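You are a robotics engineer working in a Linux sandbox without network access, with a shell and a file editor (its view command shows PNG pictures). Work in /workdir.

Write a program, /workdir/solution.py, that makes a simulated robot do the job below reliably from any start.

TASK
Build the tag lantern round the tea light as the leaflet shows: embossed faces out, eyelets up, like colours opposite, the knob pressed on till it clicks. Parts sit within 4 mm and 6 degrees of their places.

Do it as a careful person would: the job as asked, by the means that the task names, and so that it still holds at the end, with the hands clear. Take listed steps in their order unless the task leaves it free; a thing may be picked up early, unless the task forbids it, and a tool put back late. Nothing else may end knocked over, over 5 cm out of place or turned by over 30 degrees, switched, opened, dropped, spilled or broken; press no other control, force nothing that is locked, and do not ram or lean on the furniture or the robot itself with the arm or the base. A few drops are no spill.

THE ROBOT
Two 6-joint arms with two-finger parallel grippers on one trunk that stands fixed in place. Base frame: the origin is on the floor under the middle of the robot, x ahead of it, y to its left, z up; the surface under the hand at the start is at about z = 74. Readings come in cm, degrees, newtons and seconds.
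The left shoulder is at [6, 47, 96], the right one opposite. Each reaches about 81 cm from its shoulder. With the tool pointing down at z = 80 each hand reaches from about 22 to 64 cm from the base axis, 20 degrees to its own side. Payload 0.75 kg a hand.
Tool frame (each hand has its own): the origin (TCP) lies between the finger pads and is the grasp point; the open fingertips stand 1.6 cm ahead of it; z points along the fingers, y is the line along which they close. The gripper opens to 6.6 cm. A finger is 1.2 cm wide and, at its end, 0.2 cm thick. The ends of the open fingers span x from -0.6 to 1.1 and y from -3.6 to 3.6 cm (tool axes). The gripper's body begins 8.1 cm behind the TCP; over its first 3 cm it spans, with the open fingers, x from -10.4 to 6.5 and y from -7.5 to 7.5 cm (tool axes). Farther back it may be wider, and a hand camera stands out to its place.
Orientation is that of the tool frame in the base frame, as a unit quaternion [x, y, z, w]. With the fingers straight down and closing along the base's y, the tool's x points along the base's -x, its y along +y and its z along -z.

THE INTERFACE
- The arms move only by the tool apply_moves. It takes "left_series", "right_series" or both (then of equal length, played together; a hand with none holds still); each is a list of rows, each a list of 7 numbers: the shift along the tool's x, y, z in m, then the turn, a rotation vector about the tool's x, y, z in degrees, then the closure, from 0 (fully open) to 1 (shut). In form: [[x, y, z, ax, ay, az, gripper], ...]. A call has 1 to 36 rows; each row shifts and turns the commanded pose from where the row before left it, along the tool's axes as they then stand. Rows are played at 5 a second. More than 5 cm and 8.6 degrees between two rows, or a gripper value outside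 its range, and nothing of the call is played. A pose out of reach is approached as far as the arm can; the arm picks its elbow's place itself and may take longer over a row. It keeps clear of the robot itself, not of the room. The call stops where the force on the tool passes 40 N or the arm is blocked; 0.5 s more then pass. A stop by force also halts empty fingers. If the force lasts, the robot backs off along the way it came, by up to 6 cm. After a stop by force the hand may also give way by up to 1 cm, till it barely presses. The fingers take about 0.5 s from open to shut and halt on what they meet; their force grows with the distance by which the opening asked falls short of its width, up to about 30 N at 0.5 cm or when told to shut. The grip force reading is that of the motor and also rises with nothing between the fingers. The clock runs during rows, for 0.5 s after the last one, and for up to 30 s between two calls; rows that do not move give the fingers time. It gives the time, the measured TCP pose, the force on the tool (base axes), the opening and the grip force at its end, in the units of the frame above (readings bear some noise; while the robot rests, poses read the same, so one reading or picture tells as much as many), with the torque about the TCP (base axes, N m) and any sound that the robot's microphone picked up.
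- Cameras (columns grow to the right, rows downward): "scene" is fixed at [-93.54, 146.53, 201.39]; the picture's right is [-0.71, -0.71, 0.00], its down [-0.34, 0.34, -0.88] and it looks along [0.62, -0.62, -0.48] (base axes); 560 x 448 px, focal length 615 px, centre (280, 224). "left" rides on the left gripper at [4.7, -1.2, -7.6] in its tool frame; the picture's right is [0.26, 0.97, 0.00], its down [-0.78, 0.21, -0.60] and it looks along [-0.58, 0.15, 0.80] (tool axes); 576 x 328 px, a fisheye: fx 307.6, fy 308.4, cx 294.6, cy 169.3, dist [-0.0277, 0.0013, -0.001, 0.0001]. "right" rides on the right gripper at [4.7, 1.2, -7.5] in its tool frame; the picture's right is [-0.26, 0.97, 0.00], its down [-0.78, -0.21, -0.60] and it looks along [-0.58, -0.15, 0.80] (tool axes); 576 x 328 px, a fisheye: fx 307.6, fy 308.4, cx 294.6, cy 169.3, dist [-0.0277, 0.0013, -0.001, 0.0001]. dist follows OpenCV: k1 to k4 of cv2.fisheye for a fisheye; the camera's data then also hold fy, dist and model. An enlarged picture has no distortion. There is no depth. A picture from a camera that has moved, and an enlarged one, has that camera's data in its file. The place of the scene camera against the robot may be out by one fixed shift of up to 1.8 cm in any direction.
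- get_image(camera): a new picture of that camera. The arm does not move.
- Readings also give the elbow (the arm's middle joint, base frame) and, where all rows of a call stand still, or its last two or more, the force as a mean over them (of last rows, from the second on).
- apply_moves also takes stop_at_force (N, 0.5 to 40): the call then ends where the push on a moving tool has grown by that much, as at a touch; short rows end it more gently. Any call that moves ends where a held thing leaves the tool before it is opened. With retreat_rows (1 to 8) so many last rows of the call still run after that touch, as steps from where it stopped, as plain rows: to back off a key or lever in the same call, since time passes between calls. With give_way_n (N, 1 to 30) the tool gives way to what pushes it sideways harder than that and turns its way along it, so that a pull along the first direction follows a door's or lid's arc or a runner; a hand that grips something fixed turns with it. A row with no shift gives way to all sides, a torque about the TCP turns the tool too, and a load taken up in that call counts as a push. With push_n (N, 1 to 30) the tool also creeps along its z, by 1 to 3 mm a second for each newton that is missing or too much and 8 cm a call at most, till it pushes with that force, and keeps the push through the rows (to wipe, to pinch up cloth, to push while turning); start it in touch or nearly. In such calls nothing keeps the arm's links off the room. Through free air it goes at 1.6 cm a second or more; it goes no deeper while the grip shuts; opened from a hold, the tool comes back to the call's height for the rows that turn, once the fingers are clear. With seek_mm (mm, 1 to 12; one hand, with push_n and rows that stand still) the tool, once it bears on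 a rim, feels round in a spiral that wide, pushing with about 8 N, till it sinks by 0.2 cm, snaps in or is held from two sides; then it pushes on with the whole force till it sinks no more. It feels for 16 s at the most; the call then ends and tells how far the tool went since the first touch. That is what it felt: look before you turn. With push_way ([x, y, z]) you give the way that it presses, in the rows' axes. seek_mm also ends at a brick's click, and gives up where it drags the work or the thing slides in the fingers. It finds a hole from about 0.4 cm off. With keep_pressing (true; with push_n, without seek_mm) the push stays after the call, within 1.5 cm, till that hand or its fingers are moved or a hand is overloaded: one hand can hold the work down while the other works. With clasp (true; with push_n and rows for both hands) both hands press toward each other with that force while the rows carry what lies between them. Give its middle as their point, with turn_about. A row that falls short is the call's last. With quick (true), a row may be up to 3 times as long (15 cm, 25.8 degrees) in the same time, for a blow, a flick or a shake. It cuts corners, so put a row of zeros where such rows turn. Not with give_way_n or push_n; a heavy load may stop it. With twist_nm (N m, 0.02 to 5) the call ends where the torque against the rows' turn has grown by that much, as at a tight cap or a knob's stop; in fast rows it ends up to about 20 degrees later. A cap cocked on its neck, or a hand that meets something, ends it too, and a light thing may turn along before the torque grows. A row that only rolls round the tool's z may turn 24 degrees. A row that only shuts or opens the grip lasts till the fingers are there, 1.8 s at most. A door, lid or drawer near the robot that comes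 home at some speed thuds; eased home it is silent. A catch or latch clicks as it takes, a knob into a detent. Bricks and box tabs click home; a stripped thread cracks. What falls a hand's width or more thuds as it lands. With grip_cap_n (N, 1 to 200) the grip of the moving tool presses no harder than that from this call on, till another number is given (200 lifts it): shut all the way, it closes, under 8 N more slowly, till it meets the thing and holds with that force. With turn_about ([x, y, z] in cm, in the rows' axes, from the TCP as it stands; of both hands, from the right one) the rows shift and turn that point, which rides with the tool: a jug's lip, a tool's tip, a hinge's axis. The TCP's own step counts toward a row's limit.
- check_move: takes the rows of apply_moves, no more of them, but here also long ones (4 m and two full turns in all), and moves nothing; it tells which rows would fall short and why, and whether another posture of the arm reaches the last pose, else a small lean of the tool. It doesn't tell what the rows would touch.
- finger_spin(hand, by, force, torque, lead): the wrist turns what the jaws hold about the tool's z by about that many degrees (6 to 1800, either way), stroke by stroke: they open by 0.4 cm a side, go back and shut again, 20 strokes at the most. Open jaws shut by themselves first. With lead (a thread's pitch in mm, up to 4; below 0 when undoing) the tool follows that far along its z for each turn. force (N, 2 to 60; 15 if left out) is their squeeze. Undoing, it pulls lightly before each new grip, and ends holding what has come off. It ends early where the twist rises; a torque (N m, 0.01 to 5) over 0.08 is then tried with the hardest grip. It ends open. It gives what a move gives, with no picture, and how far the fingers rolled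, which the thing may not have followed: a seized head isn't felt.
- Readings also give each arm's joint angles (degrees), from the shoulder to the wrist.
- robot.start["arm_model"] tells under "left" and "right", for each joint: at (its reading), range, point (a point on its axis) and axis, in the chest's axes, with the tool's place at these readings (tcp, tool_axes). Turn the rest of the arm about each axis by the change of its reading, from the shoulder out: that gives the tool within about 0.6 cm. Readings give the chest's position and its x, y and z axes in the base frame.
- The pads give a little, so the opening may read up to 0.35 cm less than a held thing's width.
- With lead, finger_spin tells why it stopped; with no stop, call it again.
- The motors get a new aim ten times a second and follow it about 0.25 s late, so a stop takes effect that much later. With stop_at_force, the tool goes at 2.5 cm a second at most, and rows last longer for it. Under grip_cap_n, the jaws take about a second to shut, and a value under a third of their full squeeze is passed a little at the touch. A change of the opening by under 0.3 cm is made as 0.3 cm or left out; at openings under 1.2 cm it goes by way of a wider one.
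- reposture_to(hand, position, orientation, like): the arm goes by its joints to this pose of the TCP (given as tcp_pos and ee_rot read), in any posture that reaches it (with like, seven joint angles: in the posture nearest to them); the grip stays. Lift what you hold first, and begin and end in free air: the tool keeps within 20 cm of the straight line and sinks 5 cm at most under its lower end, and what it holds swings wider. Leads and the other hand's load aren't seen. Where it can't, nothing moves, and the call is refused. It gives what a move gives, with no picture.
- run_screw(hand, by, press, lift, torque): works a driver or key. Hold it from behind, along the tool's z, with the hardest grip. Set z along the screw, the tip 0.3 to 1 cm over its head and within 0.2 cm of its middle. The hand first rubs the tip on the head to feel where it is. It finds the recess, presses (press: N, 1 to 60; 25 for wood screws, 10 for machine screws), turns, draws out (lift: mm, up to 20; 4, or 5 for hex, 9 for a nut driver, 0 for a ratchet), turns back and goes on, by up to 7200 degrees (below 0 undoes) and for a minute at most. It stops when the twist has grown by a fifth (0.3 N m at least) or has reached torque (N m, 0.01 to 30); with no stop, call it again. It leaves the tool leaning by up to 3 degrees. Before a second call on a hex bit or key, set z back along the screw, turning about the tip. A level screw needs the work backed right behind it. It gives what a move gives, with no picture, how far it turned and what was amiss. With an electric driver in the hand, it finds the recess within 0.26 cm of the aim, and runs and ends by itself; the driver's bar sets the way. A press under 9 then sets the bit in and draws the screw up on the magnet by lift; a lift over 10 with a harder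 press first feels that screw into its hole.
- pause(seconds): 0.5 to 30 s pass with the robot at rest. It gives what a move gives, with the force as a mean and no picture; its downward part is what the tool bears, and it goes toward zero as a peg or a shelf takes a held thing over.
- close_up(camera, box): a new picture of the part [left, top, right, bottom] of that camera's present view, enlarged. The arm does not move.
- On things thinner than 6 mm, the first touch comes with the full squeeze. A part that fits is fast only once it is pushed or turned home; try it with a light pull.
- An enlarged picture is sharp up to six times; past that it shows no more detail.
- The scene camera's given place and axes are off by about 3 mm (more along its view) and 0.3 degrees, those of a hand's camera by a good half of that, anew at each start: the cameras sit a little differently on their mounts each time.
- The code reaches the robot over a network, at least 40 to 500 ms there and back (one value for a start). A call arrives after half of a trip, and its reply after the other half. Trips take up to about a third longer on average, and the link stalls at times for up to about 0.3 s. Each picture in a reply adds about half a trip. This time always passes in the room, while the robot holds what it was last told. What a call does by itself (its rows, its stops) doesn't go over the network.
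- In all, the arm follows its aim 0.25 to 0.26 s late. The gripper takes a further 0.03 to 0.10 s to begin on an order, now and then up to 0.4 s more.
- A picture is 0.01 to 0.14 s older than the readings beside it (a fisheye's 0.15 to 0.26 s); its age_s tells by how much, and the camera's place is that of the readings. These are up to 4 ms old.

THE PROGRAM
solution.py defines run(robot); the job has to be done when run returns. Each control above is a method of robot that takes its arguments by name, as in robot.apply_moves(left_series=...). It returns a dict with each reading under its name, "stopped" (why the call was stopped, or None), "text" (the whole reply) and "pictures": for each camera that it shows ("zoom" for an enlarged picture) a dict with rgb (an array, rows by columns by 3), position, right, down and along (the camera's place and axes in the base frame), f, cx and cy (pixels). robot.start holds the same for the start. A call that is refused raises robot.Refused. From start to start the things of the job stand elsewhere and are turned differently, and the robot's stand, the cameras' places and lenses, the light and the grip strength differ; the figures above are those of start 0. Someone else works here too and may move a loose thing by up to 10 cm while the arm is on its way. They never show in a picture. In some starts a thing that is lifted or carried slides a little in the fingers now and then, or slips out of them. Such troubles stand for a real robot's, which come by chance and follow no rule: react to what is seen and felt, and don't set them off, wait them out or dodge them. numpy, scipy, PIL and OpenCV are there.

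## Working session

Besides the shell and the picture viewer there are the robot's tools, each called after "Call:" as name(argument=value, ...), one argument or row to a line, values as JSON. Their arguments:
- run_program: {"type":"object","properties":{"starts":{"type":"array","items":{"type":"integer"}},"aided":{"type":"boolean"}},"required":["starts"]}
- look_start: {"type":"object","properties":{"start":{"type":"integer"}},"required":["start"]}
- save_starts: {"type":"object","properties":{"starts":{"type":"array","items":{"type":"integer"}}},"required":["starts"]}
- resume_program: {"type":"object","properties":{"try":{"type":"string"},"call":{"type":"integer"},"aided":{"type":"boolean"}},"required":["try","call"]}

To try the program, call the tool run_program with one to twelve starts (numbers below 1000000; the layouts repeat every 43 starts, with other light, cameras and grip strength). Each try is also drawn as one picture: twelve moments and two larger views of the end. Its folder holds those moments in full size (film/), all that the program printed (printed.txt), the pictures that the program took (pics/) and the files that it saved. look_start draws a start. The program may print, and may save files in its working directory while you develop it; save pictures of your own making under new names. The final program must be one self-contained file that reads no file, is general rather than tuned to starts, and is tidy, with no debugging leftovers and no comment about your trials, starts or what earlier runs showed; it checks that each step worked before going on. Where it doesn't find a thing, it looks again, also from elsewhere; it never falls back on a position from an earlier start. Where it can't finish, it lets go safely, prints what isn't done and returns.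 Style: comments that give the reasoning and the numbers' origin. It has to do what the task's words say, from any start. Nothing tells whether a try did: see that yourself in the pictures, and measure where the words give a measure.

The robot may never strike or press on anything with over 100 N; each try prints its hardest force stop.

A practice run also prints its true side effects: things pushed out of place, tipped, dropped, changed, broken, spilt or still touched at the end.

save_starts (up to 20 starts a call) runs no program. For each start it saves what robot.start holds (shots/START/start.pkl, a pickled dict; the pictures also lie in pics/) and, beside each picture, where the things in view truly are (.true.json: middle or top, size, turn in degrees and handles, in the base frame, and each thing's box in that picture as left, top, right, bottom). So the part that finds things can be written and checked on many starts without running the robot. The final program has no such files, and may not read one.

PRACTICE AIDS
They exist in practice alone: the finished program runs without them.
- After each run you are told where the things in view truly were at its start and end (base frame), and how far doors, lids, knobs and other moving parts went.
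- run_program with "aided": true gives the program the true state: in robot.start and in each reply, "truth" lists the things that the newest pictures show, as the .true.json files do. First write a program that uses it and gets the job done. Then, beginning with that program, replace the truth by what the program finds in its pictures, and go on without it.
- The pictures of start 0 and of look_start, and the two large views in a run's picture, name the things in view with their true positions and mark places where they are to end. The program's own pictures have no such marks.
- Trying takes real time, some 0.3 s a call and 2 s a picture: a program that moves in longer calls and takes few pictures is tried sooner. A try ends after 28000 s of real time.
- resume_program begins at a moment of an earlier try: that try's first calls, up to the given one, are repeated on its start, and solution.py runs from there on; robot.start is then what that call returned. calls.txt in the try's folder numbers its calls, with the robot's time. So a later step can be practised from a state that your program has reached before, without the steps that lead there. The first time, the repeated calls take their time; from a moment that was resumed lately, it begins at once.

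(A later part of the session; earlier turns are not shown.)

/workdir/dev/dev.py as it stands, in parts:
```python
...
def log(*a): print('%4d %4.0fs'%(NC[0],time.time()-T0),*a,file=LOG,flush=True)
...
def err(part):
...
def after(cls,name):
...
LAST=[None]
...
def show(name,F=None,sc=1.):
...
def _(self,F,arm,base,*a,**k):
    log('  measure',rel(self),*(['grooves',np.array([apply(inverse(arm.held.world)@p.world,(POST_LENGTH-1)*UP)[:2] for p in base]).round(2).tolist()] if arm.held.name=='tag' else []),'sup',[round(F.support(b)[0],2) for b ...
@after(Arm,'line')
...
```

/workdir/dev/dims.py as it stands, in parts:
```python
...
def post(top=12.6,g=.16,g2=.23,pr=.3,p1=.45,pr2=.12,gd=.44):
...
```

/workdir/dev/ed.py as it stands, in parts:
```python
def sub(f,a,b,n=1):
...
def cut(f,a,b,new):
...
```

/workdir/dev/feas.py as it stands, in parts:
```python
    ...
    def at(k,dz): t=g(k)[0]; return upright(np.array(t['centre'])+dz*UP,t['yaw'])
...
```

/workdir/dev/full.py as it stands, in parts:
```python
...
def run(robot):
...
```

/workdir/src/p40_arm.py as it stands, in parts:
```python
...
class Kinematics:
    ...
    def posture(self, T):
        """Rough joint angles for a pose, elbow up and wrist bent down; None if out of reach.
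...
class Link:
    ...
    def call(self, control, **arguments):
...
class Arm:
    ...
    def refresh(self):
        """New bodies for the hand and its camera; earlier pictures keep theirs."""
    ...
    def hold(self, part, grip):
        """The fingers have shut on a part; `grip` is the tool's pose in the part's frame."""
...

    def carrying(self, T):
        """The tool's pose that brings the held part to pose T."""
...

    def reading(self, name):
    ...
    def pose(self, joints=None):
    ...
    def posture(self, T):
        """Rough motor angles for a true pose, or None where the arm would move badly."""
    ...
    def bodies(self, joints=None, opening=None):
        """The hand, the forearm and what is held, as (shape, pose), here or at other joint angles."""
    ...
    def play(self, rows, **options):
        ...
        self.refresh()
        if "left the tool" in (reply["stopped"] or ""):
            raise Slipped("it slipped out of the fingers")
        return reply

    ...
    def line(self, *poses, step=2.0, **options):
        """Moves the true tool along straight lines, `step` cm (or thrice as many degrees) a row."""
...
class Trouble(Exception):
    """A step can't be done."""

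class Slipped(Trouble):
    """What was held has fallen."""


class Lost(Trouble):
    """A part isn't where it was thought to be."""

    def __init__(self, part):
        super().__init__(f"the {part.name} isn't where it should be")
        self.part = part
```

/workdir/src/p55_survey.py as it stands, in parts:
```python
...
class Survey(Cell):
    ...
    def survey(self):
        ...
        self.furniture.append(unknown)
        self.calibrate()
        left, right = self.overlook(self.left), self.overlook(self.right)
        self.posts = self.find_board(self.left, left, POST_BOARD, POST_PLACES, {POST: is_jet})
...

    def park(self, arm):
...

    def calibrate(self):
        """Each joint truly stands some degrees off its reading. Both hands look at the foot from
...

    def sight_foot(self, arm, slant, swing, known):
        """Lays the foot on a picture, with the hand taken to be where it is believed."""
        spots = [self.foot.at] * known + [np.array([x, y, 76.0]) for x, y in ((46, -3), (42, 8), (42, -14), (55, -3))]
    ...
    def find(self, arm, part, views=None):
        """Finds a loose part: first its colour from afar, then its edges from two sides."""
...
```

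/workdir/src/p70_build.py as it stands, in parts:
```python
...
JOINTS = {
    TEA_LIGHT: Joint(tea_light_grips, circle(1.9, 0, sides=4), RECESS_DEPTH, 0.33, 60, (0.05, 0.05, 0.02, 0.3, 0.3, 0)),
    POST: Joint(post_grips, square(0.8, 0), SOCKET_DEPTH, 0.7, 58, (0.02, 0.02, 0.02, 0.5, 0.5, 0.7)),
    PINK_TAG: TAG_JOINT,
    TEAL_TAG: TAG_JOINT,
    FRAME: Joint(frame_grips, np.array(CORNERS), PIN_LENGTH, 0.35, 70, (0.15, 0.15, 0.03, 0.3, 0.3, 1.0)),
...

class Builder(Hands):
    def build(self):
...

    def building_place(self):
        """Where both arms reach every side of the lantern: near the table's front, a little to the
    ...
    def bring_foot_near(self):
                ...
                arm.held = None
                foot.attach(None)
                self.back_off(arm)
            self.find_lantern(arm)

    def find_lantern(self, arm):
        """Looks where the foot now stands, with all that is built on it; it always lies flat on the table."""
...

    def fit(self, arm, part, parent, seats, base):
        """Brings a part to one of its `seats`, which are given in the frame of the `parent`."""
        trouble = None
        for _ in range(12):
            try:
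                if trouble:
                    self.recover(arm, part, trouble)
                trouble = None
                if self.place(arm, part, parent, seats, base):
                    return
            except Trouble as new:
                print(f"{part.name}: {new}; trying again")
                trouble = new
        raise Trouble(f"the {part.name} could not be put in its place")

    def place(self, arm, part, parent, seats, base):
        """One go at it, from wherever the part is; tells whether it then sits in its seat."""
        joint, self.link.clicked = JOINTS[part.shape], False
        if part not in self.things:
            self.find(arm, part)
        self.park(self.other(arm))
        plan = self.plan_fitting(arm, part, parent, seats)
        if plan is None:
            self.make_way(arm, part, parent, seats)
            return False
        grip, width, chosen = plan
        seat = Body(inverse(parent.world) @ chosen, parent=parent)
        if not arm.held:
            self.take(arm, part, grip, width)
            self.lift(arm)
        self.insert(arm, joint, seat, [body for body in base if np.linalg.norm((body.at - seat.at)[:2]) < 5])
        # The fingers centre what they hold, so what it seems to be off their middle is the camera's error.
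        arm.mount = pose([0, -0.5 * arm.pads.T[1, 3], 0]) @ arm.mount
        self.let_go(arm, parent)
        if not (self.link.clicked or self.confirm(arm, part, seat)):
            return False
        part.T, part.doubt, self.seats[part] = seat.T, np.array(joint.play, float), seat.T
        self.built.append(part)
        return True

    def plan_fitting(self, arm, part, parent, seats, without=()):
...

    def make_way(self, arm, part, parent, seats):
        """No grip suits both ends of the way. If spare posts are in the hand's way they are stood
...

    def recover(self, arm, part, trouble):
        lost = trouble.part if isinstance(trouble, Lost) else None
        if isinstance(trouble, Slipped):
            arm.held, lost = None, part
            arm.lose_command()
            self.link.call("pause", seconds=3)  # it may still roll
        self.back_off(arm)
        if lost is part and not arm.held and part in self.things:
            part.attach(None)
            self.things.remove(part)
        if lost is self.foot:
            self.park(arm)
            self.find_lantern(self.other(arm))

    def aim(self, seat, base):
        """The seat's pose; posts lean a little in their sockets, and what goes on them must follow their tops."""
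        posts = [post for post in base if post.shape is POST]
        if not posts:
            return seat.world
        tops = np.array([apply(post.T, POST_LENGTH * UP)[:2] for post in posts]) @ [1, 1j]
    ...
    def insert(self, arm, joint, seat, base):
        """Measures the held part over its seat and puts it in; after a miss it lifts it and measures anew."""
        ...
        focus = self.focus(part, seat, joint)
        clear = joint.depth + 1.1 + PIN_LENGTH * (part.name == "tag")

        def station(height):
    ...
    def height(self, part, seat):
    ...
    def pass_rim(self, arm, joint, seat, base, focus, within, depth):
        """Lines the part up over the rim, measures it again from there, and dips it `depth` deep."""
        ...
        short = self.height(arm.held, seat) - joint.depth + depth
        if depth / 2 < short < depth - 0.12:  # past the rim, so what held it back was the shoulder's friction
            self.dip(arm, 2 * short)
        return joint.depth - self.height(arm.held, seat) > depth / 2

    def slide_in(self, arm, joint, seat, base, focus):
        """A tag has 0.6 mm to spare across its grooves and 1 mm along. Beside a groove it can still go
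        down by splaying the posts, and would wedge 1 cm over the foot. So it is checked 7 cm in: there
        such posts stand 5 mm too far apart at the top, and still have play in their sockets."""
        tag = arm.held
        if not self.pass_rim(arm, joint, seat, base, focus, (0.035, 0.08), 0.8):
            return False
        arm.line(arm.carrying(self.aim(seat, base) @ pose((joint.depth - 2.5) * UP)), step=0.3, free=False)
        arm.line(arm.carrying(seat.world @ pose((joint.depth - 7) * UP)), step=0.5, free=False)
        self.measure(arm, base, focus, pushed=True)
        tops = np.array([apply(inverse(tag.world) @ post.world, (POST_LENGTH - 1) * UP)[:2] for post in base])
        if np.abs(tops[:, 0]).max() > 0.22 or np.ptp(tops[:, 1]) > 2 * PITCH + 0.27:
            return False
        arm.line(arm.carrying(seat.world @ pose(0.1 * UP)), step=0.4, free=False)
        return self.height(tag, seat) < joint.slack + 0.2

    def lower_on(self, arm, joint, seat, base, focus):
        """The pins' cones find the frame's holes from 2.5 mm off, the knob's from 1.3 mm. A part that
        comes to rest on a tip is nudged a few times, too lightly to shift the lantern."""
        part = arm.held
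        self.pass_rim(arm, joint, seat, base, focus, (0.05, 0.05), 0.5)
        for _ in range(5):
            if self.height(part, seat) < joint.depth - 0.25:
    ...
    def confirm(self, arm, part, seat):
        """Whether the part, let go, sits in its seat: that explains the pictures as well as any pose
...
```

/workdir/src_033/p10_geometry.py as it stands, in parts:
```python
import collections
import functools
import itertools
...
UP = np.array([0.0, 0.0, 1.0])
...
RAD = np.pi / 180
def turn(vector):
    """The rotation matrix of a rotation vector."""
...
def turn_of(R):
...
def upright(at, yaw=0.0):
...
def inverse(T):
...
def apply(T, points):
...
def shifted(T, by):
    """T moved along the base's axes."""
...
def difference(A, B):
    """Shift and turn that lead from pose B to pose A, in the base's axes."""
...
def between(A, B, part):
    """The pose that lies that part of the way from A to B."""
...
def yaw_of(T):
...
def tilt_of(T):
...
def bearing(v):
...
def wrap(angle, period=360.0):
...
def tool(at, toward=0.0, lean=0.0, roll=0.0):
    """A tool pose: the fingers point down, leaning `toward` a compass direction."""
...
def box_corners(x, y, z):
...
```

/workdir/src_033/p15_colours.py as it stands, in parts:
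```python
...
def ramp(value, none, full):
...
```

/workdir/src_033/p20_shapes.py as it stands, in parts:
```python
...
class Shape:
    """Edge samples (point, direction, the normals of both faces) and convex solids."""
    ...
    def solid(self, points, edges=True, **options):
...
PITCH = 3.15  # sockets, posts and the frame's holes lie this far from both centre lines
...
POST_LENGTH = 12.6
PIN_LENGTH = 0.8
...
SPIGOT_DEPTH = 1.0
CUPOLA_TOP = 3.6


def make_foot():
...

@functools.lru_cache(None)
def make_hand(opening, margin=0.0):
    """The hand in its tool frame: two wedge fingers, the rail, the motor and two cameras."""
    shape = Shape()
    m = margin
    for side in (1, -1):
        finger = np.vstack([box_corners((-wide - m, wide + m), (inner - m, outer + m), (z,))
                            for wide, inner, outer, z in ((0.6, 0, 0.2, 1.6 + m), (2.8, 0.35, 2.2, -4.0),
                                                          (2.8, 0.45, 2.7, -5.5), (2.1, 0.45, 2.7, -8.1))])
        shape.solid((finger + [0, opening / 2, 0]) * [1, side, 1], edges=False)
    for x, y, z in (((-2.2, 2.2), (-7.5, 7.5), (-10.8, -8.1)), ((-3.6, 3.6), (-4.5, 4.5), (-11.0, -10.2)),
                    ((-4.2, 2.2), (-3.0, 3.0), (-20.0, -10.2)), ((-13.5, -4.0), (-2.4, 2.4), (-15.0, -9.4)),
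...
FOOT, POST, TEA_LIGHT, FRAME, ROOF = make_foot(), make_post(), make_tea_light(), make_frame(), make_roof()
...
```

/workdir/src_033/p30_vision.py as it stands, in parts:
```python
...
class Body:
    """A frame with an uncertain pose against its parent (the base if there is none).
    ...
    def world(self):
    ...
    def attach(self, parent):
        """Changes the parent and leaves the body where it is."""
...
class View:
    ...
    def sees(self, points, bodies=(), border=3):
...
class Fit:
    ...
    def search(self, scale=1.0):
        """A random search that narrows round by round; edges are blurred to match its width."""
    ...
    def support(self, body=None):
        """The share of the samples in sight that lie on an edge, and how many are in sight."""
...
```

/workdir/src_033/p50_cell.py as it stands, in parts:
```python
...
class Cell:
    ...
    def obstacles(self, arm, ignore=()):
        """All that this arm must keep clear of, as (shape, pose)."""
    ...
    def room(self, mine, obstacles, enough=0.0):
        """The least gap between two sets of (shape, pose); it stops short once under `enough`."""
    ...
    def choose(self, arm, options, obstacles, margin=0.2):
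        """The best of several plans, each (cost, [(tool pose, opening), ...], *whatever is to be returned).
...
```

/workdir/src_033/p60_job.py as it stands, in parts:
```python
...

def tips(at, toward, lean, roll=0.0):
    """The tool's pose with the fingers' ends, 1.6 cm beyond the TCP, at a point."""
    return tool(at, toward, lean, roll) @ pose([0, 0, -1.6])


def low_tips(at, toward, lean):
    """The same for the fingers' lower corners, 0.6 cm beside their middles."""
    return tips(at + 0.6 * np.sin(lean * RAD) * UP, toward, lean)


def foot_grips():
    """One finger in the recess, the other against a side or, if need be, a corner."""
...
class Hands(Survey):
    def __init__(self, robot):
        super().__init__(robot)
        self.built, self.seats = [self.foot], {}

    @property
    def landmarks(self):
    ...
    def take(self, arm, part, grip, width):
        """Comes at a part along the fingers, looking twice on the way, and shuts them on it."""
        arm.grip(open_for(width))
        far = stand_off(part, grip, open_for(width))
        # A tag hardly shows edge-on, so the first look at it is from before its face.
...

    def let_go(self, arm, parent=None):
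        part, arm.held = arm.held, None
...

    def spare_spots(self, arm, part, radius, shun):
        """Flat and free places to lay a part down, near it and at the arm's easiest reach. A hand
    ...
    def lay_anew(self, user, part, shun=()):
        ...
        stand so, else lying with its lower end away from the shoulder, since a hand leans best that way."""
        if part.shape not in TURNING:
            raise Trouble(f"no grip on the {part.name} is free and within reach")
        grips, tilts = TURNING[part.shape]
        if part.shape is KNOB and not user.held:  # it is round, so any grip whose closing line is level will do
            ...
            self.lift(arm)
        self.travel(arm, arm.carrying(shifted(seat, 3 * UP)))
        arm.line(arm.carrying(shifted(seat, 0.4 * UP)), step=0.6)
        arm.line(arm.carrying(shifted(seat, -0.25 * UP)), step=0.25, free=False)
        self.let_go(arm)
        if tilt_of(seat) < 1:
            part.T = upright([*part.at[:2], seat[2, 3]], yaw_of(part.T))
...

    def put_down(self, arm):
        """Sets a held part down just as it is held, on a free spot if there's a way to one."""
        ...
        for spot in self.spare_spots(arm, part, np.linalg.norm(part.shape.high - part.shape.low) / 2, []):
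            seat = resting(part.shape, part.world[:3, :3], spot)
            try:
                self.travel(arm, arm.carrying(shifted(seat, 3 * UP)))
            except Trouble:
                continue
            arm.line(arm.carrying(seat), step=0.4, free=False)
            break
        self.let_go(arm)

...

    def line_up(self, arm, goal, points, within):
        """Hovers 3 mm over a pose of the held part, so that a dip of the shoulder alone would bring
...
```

```bash
cd /workdir/dev && python - <<'E'
from ed import *
# fingertips
sub('p20_shapes.py','''@functools.lru_cache(None)
def make_hand(''','''def finger_section(x, y, z, opening, side):
    return box_corners(x, (side * (opening / 2 + y[0]), side * (opening / 2 + y[1])), (z,))


def make_fingertips(opening):
    """The fingers' last 3 cm in the tool frame, whose outline the hand's own camera sees."""
    shape = Shape(is_black)
    for side in (1, -1):
        sections = FINGER_END, ((-1.24, 1.42), (0.29, 1.5), -1.4)
        shape.solid(np.vstack([finger_section(*section, opening, side) for section in sections]), smooth=True, step=0.08)
    shape.samples = shape.samples[shape.samples[:, 2] > -1.3]
    return shape


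@functools.lru_cache(None)
def make_hand(''')
cut('p20_shapes.py','''    m = margin
''','''    for x, y, z in (((-2.2''','''    m = margin
    sections = FINGER_END, ((-2.8, 2.8), (0.35, 2.2), -4.0), ((-2.8, 2.8), (0.45, 2.7), -5.5), ((-2.1, 2.1), (0.45, 2.7), -8.1)
    for side in (1, -1):
        shape.solid(np.vstack([finger_section(np.add(x, (-m, m)), np.add(y, (-m, m)), z + m * (z > 0), opening, side)
                               for x, y, z in sections]), edges=False)
''')
sub('p20_shapes.py','''CUPOLA_TOP = 3.6
''','''CUPOLA_TOP = 3.6
FINGER_END = (-0.16, 0.8), (0, 0.28), 1.6  # its span along the tool's x, outward from the pad, and its z
''')
cut('p60_job.py','def tips(','def foot_grips','''def tips(at, toward, lean, roll=0.0):
    """The tool's pose with the middle between the fingers' ends at a point."""
    return tool(at, toward, lean, roll) @ pose([-np.mean(FINGER_END[0]), 0, -FINGER_END[2]])


def low_tips(at, toward, lean):
    """The same with the fingers' lower corners at that point's height."""
    return tips(at + np.ptp(FINGER_END[0]) / 2 * np.sin(lean * RAD) * UP, toward, lean)


''')
sub('p55_survey.py','''        self.calibrate()
''','''        self.find_mount(self.left)
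        self.find_mount(self.right)
        self.calibrate()
''')
sub('p55_survey.py','''    def calibrate(self):''','''    def find_mount(self, arm):
        """A hand's camera may sit 6 mm off its given place, which is more than some grips are deep.
        Its own fingertips show by how much; if their background is poor, it looks again elsewhere."""
        fingers = Body(np.eye(4), make_fingertips(arm.reading("opening")))
        for _ in range(2):
            view = self.picture(arm)
            view.blockers, view.camera = [], Body(arm.mount, doubt=(0.15, 0.15, 0.3, 0.17, 0.17, 0.17))
            if Fit([view], [fingers], [view.camera]).run().support()[0] > 0.7:
                arm.mount = view.camera.T
                return arm.refresh()
            self.park(arm)

    def calibrate(self):''')
# slips
sub('p40_arm.py','''        if "left the tool" in (reply["stopped"] or ""):
            raise Slipped("it slipped out of the fingers")
''','''        if self.held and "left the tool" in (reply["stopped"] or ""):
            raise Slipped(self.release())
''')
sub('p40_arm.py','''    def carrying(self, T):''','''    def release(self):
        """What was held is held no longer; returns it."""
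        part, self.held = self.held, None
        if part:
            part.attach(None)
        return part

    def carrying(self, T):''')
cut('p40_arm.py','class Slipped(',None,'''class Lost(Trouble):
    """A part isn't where it was thought to be."""

    def __init__(self, part, why="isn't where it should be"):
        super().__init__(f"the {part.name} {why}")
        self.part = part


class Slipped(Lost):
    def __init__(self, part):
        super().__init__(part, "has slipped out of the fingers")
''')
# handling
sub('p60_job.py','''        self.built, self.seats = [self.foot], {}
''','''        self.built, self.seats = [self.foot], {}
        self.worker = self.right  # the arm that last reached for something
''')
sub('p60_job.py','''        arm.grip(open_for(width))
        far =''','''        self.worker = arm
        arm.grip(open_for(width))
        far =''')
cut('p60_job.py','    def let_go(','    def spare_spots(','''    def let_go(self, arm):
        arm.release()
        arm.grip(min(arm.reading("opening") + 1.3, 6.5))
        arm.line(arm.pose() @ pose([0, 0, -5]), step=1.0)

    def back_off(self, arm):
        """Out of whatever the hand was doing: upward with what it holds, else back along the open fingers."""
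        if not arm.held:
            arm.grip(min(arm.reading("opening") + 1.5, 6.5))
        for _ in range(5):
            T = shifted(arm.pose(), 3 * UP) if arm.held else arm.pose() @ pose([0, 0, -4])
            if self.room(arm.bodies(), self.obstacles(arm)) > 2 or arm.posture(T) is None:
                return
            arm.line(T, step=0.8, free=False)

''')
sub('p60_job.py','''        if part.shape not in TURNING:
            raise Trouble(f"no grip on the {part.name} is free and within reach")
''','''        if part.name == "tag":
            return self.regrip_tag(user, part)
''')
sub('p60_job.py','''    def put_down(self, arm):''','''    def regrip_tag(self, arm, tag):
        """A tag won't stand alone. If the grip on it is awkward it is set on its edge, where it leans on
        the loosened fingers while they turn upright along it, and shut again."""
        if not arm.held:
            raise Trouble("no grip on the tag is free and within reach")
        old = inverse(arm.pads.T @ tag.T)
        new = min((grip for cost, grip, _ in tag_grips() if cost == 0), key=lambda grip: np.linalg.norm(grip - old))
        seats = [(rank / 20, upright(spot, yaw)) for rank, spot in enumerate(self.spare_spots(arm, tag, 4, []))
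                 for yaw in range(0, 360, 20)]
        plans = [(cost, [(shifted(seat @ grip, up * UP), 1.2) for grip in (old, new) for up in (0, 3)], seat) for cost, seat in seats]
        seat, = self.choose(arm, plans, self.obstacles(arm)) or [None]
        if seat is None:
            raise Trouble("there is no place to take the tag anew")
        self.set_down(arm, seat)
        arm.release()
        arm.grip(0.7)
        arm.line(seat @ new, step=0.4)
        if arm.grip(0) < 0.05:
            raise Lost(tag)
        arm.hold(tag, new)
        arm.line(shifted(arm.pose(), 3 * UP))

    def set_down(self, arm, seat):
        """Brings the held part to rest on the ground; the last 2.5 mm are the arm's doubt of its height."""
        self.travel(arm, arm.carrying(shifted(seat, 3 * UP)))
        arm.line(arm.carrying(shifted(seat, 0.4 * UP)), step=0.6)
        arm.line(arm.carrying(shifted(seat, -0.25 * UP)), step=0.25, free=False)

    def put_down(self, arm):''')
sub('p60_job.py','''        self.travel(arm, arm.carrying(shifted(seat, 3 * UP)))
        arm.line(arm.carrying(shifted(seat, 0.4 * UP)), step=0.6)
        arm.line(arm.carrying(shifted(seat, -0.25 * UP)), step=0.25, free=False)
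        self.let_go(arm)
''','''        self.set_down(arm, seat)
        self.let_go(arm)
''')
sub('p60_job.py','''            seat = resting(part.shape, part.world[:3, :3], spot)
            try:
                self.travel(arm, arm.carrying(shifted(seat, 3 * UP)))
            except Trouble:
                continue
            arm.line(arm.carrying(seat), step=0.4, free=False)
            break
''','''            with contextlib.suppress(Trouble):
                if arm.held:
                    self.set_down(arm, resting(part.shape, part.world[:3, :3], spot))
                break
''')
sub('p10_geometry.py','import functools','import contextlib\nimport functools')
sub('p60_job.py','''    def line_up(self''','''    def find_in_hand(self, arm):
        """The held part has swung in the fingers. The other hand looks at it from the side, and
        every pivot about the line on which they close is tried."""
        part, other = arm.held, self.other(arm)
        middle = np.array([0.3, 0, 0.8])  # of the pads
        pivots = [pose(middle, turn([0, angle, 0])) @ pose(-middle) for angle in range(-60, 61, 10)]
        points = np.vstack([apply(arm.pose() @ pivot @ part.T, part.shape.dots) for pivot in pivots[3:10:3]])[::5]
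        sight = [(body.shape, body.world) for body in self.things if body is not part]
        azimuths = bearing(arm.pose()[:3, 1]) + np.array([20, -20, 160, -160])
        self.travel(other, self.viewpoint(other, points, 26, 65, azimuths, sight=sight))
        views = [self.picture(hand, in_view(hand, points), 1.5) for hand in (arm, other)]
        start, tries = other.hand.T, []
        for pivot in pivots:
            arm.pads.T, other.hand.T = pivot, start
            share, count = Fit(views, [part], [arm.pads, other.hand]).search(2.5).run().support()
            tries.append((share * ramp(count, 20, 80), arm.pads.T))
        arm.pads.T, other.hand.T = max(tries, key=lambda tried: tried[0])[1], start

    def line_up(self''')
# builder
cut('p70_build.py','    def building_place(','    def find_lantern(','''    def building_place(self, without=()):
        """Where both arms reach every side of the lantern: near the table's front, a little to the
        right, since the right arm must stand upright over the tags. The way there must be free."""
        foot = self.foot
        others = [body for body in self.things if body not in (foot, *without)]
        front = max(35.0, self.table_front + 6)
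        places = [foot.T] + [upright((front + dx, y, foot.at[2]), yaw_of(foot.T) + wrap(yaw - yaw_of(foot.T), 90))
                             for dx, y, yaw in itertools.product((0, 2, 4, 7, 10), range(-8, 5), (-5, 10, 25))]

        def cost(T):
            x = max(T[0, 3], front)
            return (((x - front) / 2.5) ** 2 + ((T[1, 3] + 6 + 0.4 * (x - 35)) / 3) ** 2
                    + (wrap(yaw_of(T) - 10, 90) / 15) ** 2 - 0.7 * (T is foot.T))

        return next((T for T in sorted(places, key=cost) if self.foot_can_slide(T, others)), foot.T)

    def foot_can_slide(self, goal, others):
        """Whether the foot passes these things with 1 cm to spare, or as much as it has now."""
        others = [(body.shape, body.world) for body in others]
        need = min(1.0, self.room([(FOOT, self.foot.T)], others, -9) - 0.1)
        return all(self.room([(FOOT, between(self.foot.T, goal, part))], others, need) >= need for part in np.linspace(1, 0.1, 10))

    def clear_site(self):
        """Lays aside the loose parts that keep the foot more than 1.5 cm from its best place."""
        loose = {self.roof: self.right, self.tea_light: self.left, self.frame: self.left}
        best = self.building_place(loose)
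        for part, arm in loose.items():
            if np.linalg.norm(difference(self.building_place(), best)[:2]) > 1.5:
                self.keep_trying(arm, part, lambda: self.foot_can_slide(best, [part]) or self.lay_anew(arm, part, [Body(best)]))

    def bring_foot_near(self):
        foot = self.foot
        for _ in range(5):
            self.clear_site()
            goal = self.building_place()
            if goal is foot.T:
                return
            seats = [(4 * (1 - part), between(foot.T, goal, part)) for part in (1, 0.5)]
            for arm in (self.right, self.left):
                plan = self.plan(arm, foot, foot_grips(), lambda _: seats, 4)
                if plan:
                    break
            else:
                return
            grip, width, seat = plan
            self.park(self.other(arm))
            try:
                self.take(arm, foot, grip, width)
                arm.line(seat @ grip, step=1.0, free=False)
                self.let_go(arm)
            except Trouble as trouble:
                print(f"foot: {trouble}; looking again")
                arm.release()
                self.back_off(arm)
            self.find_lantern(arm)

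''')
sub('p70_build.py','''        foot.attach(None)
        believed''','''        believed''')
cut('p70_build.py','    def fit(self','    def make_way(','''    def fit(self, arm, part, parent, seats, base):
        """Brings a part to one of its `seats`, which are given in the frame of the `parent`."""
        self.keep_trying(arm, part, lambda: self.place(arm, part, parent, seats, base))

    def keep_trying(self, arm, part, step):
        """Repeats a step with a part until it tells that it has worked."""
        trouble = None
        for _ in range(12):
            try:
                if trouble:
                    self.recover(arm, part, trouble)
                trouble = None
                if part not in self.things:
                    self.find(arm, part)
                if step():
                    return
            except Trouble as new:
                print(f"{part.name}: {new}; trying again")
                trouble = new
        raise Trouble(f"the {part.name} could not be put in its place")

    def place(self, arm, part, parent, seats, base):
        """One go at it, from wherever the part is; tells whether it then sits in its seat."""
        joint, self.link.clicked = JOINTS[part.shape], False
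        self.park(self.other(arm))
        plan = self.plan_fitting(arm, part, parent, seats)
        if plan is None:
            self.make_way(arm, part, parent, seats)
            return False
        grip, width, chosen = plan
        seat = Body(inverse(parent.world) @ chosen, parent=parent)
        if not arm.held:
            self.take(arm, part, grip, width)
            self.lift(arm)
        self.insert(arm, joint, seat, [body for body in base if np.linalg.norm((body.at - seat.at)[:2]) < 5])
        self.let_go(arm)
        part.attach(parent)
        if not (self.link.clicked or self.confirm(arm, part, seat)):
            return False
        part.T, part.doubt, self.seats[part] = seat.T, np.array(joint.play, float), seat.T
        self.built.append(part)
        return True

    def plan_fitting(self, arm, part, parent, seats, without=()):
        offers = [(0, parent.world @ seat) for seat in seats]
        return self.plan(arm, part, JOINTS[part.shape].grips(), lambda _: offers, clear_height(part) + 1.6, without)

''')
cut('p70_build.py','    def recover(','    def aim(','''    def recover(self, arm, part, trouble):
        """Backs off, lays down what is held in vain, and looks for whatever was lost."""
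        lost, worker = trouble.part if isinstance(trouble, Lost) else None, self.worker
        if isinstance(trouble, Slipped):
            self.link.call("pause", seconds=3)  # it may still roll
        self.back_off(worker)
        if worker is not arm or worker.held is not part:
            self.put_down(worker)
        if lost is self.foot:
            self.park(worker)
            self.find_lantern(self.other(worker))
        elif lost and lost is arm.held:
            self.find_in_hand(arm)
        elif lost in self.things:
            self.things.remove(lost)
            lost.attach(None)
            self.find(worker, lost)

''')
sub('p70_build.py','''        clear = joint.depth + 1.1 + PIN_LENGTH * (part.name == "tag")
''','''        clear = clear_height(part)
''')
sub('p70_build.py','''class Builder(Hands):''','''def clear_height(part):
    """How far over its seat a part is 1.1 cm clear of the rim, or for a tag, of the posts' pins."""
    return JOINTS[part.shape].depth + 1.1 + PIN_LENGTH * (part.name == "tag")


class Builder(Hands):''')
sub('p70_build.py','''        if depth / 2 < short < depth - 0.12:  # past the rim, so what held it back was the shoulder's friction
            self.dip(arm, 2 * short)
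''','''        if depth / 2 < short < depth - 0.15:
            self.dip(arm, short + 0.3)  # 3 mm more, or 2 N: it follows if only the shoulder's friction held it back
''')
cut('p70_build.py','    def slide_in(','    def lower_on(','''    def slide_in(self, arm, joint, seat, base, focus):
        """A tag has 0.6 mm to spare across its grooves and 1 mm along, and is checked twice on its way.
        With a corner on a post it would swing in the fingers, which shows right after the dip. Beside a
        groove it can still go down by splaying the posts, and would wedge 1 cm over the foot; 7 cm in,
        such posts stand 5 mm too far apart at the top, and still have play in their sockets."""
        tag = arm.held

        def runs_true():
            self.measure(arm, base, focus, pushed=True)
            tops = np.array([apply(inverse(tag.world) @ post.world, (POST_LENGTH - 1) * UP)[:2] for post in base])
            return tilt_of(tag.world) < 4 and np.abs(tops[:, 0]).max() < 0.22 and np.ptp(tops[:, 1]) < 2 * PITCH + 0.27

        if not (self.pass_rim(arm, joint, seat, base, focus, (0.035, 0.08), 0.8) and runs_true()):
            return False
        arm.line(arm.carrying(self.aim(seat, base) @ pose((joint.depth - 2.5) * UP)), step=0.3, free=False)
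        arm.line(arm.carrying(seat.world @ pose((joint.depth - 7) * UP)), step=0.5, free=False)
        if not runs_true():
            return False
        arm.line(arm.carrying(seat.world @ pose(0.1 * UP)), step=0.4, free=False)
        return self.height(tag, seat) < joint.slack + 0.2

''')
sub('/workdir/dev/dev.py',"'sup',[round(F.support(b)[0],2) for b in F.targets],","'own/side',*['%.2f/%d'%Fit(vs,[arm.held],[arm.pads]).support() for vs in ([v for v in F.views if v.camera is arm.camera],[v for v in F.views if v.camera is not arm.camera])],'sup',[round(F.support(b)[0],2) for b in F.targets],")
open('dev.py','a').write('''
@after(Survey,'find_mount')
def _(self,r,arm): log('mount',arm.side,np.array(LAST[0].support()),(inverse(LAST[0].start[0])@arm.mount)[:3,3])
@after(Hands,'find_in_hand')
def _(self,r,arm):
    F=Fit(LAST[0].views,[arm.held],[arm.pads,self.other(arm).hand]); F.search(2).run(); log('in hand',np.array(F.support()),arm.pads.T[:3,3],turn_of(arm.pads.T).round(1),err(arm.held)); show('inhand',F)
@after(Survey,'look_again')
def _(self,r,arm,part): log('look again',r,np.array(LAST[0].support()),err(part)); show('again')
@after(Hands,'set_down')
def _(self,r,arm,seat): log('set down',err(arm.held),'F',arm.reading('contact_force'))
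''')
E
python -c "import dev" && rm -f log.txt moves.txt; grep -n "let_go\|Slipped" ../src/*.py | cut -c1-120; python m4.py | awk '$1==7||$1==16||$1==26||$1==27||$1==28'
```

```text
../src/p40_arm.py:209:            raise Slipped(self.release())
../src/p40_arm.py:308:class Slipped(Lost):
../src/p60_job.py:180:    def let_go(self, arm):
../src/p60_job.py:241:        self.let_go(arm)
../src/p60_job.py:285:        self.let_go(arm)
../src/p70_build.py:111:                self.let_go(arm)
../src/p70_build.py:249:        self.let_go(arm)
../src/p70_build.py:274:        if isinstance(trouble, Slipped):
../src/p70_build.py:319:            except Slipped:
7 [35. -4.] 10 59.5 | [35. -6.] 10 57.9 roof front 20 
16 [37. -7.] 10 58.3 | [37. -7.] 10 58.3 front 31 
26 [37. -7.] 10 58.5 | [37. -7.] 10 58.5 front 31 
27 [35. -1.] -5 62.2 | [35. -6.] 10 58.0 roof front 23 
28 [35. -2.] 10 61.0 | [35. -6.] 10 57.9 roof front 24 
```

```bash
cd /workdir; ls; wc -l src/*.py; cat dev/make.sh; cat dev/full.py; cat dev/summ.sh
```

```text
dev
j.png
log.txt
mont.py
pics
runs
shots
solution.py
src
src_026
src_031
src_033
start0
    10 src/p00_head.py
   122 src/p10_geometry.py
    75 src/p15_colours.py
   245 src/p20_shapes.py
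   263 src/p30_vision.py
   310 src/p40_arm.py
   179 src/p50_cell.py
   274 src/p55_survey.py
   383 src/p60_job.py
   422 src/p70_build.py
    10 src/p80_run.py
  2293 total
#!/bin/bash
cat /workdir/src/p*.py > /workdir/solution.py; cd /workdir; python -m py_compile solution.py && wc -l solution.py; rm -rf __pycache__
import sys; sys.path.insert(0,'/workdir/dev')
from dev import *
def run(robot):
    try:
        c=Builder(robot); c.build(); c.clear_hands(); log('ALL DONE')
    except Exception: log(traceback.format_exc())
#!/bin/bash
# summary of a run
for d in /workdir/runs/$1_start*; do echo "== $(basename $d): $(grep -c 'confirm True' $d/log.txt) in; $(tail -2 $d/log.txt | grep -v '^$' | tail -1 | cut -c1-110); measures $(grep -c ' measure ' $d/log.txt)"; grep -h "RECOVER\|confirm False\|plan NONE" $d/log.txt | cut -c1-${2:-130} | head -${3:-6}; grep -h -o "^[0-9]* .*heard: [a-z]*" $d/moves.txt | awk '{printf "%s:%s ",$1,$NF}'; echo; done
```

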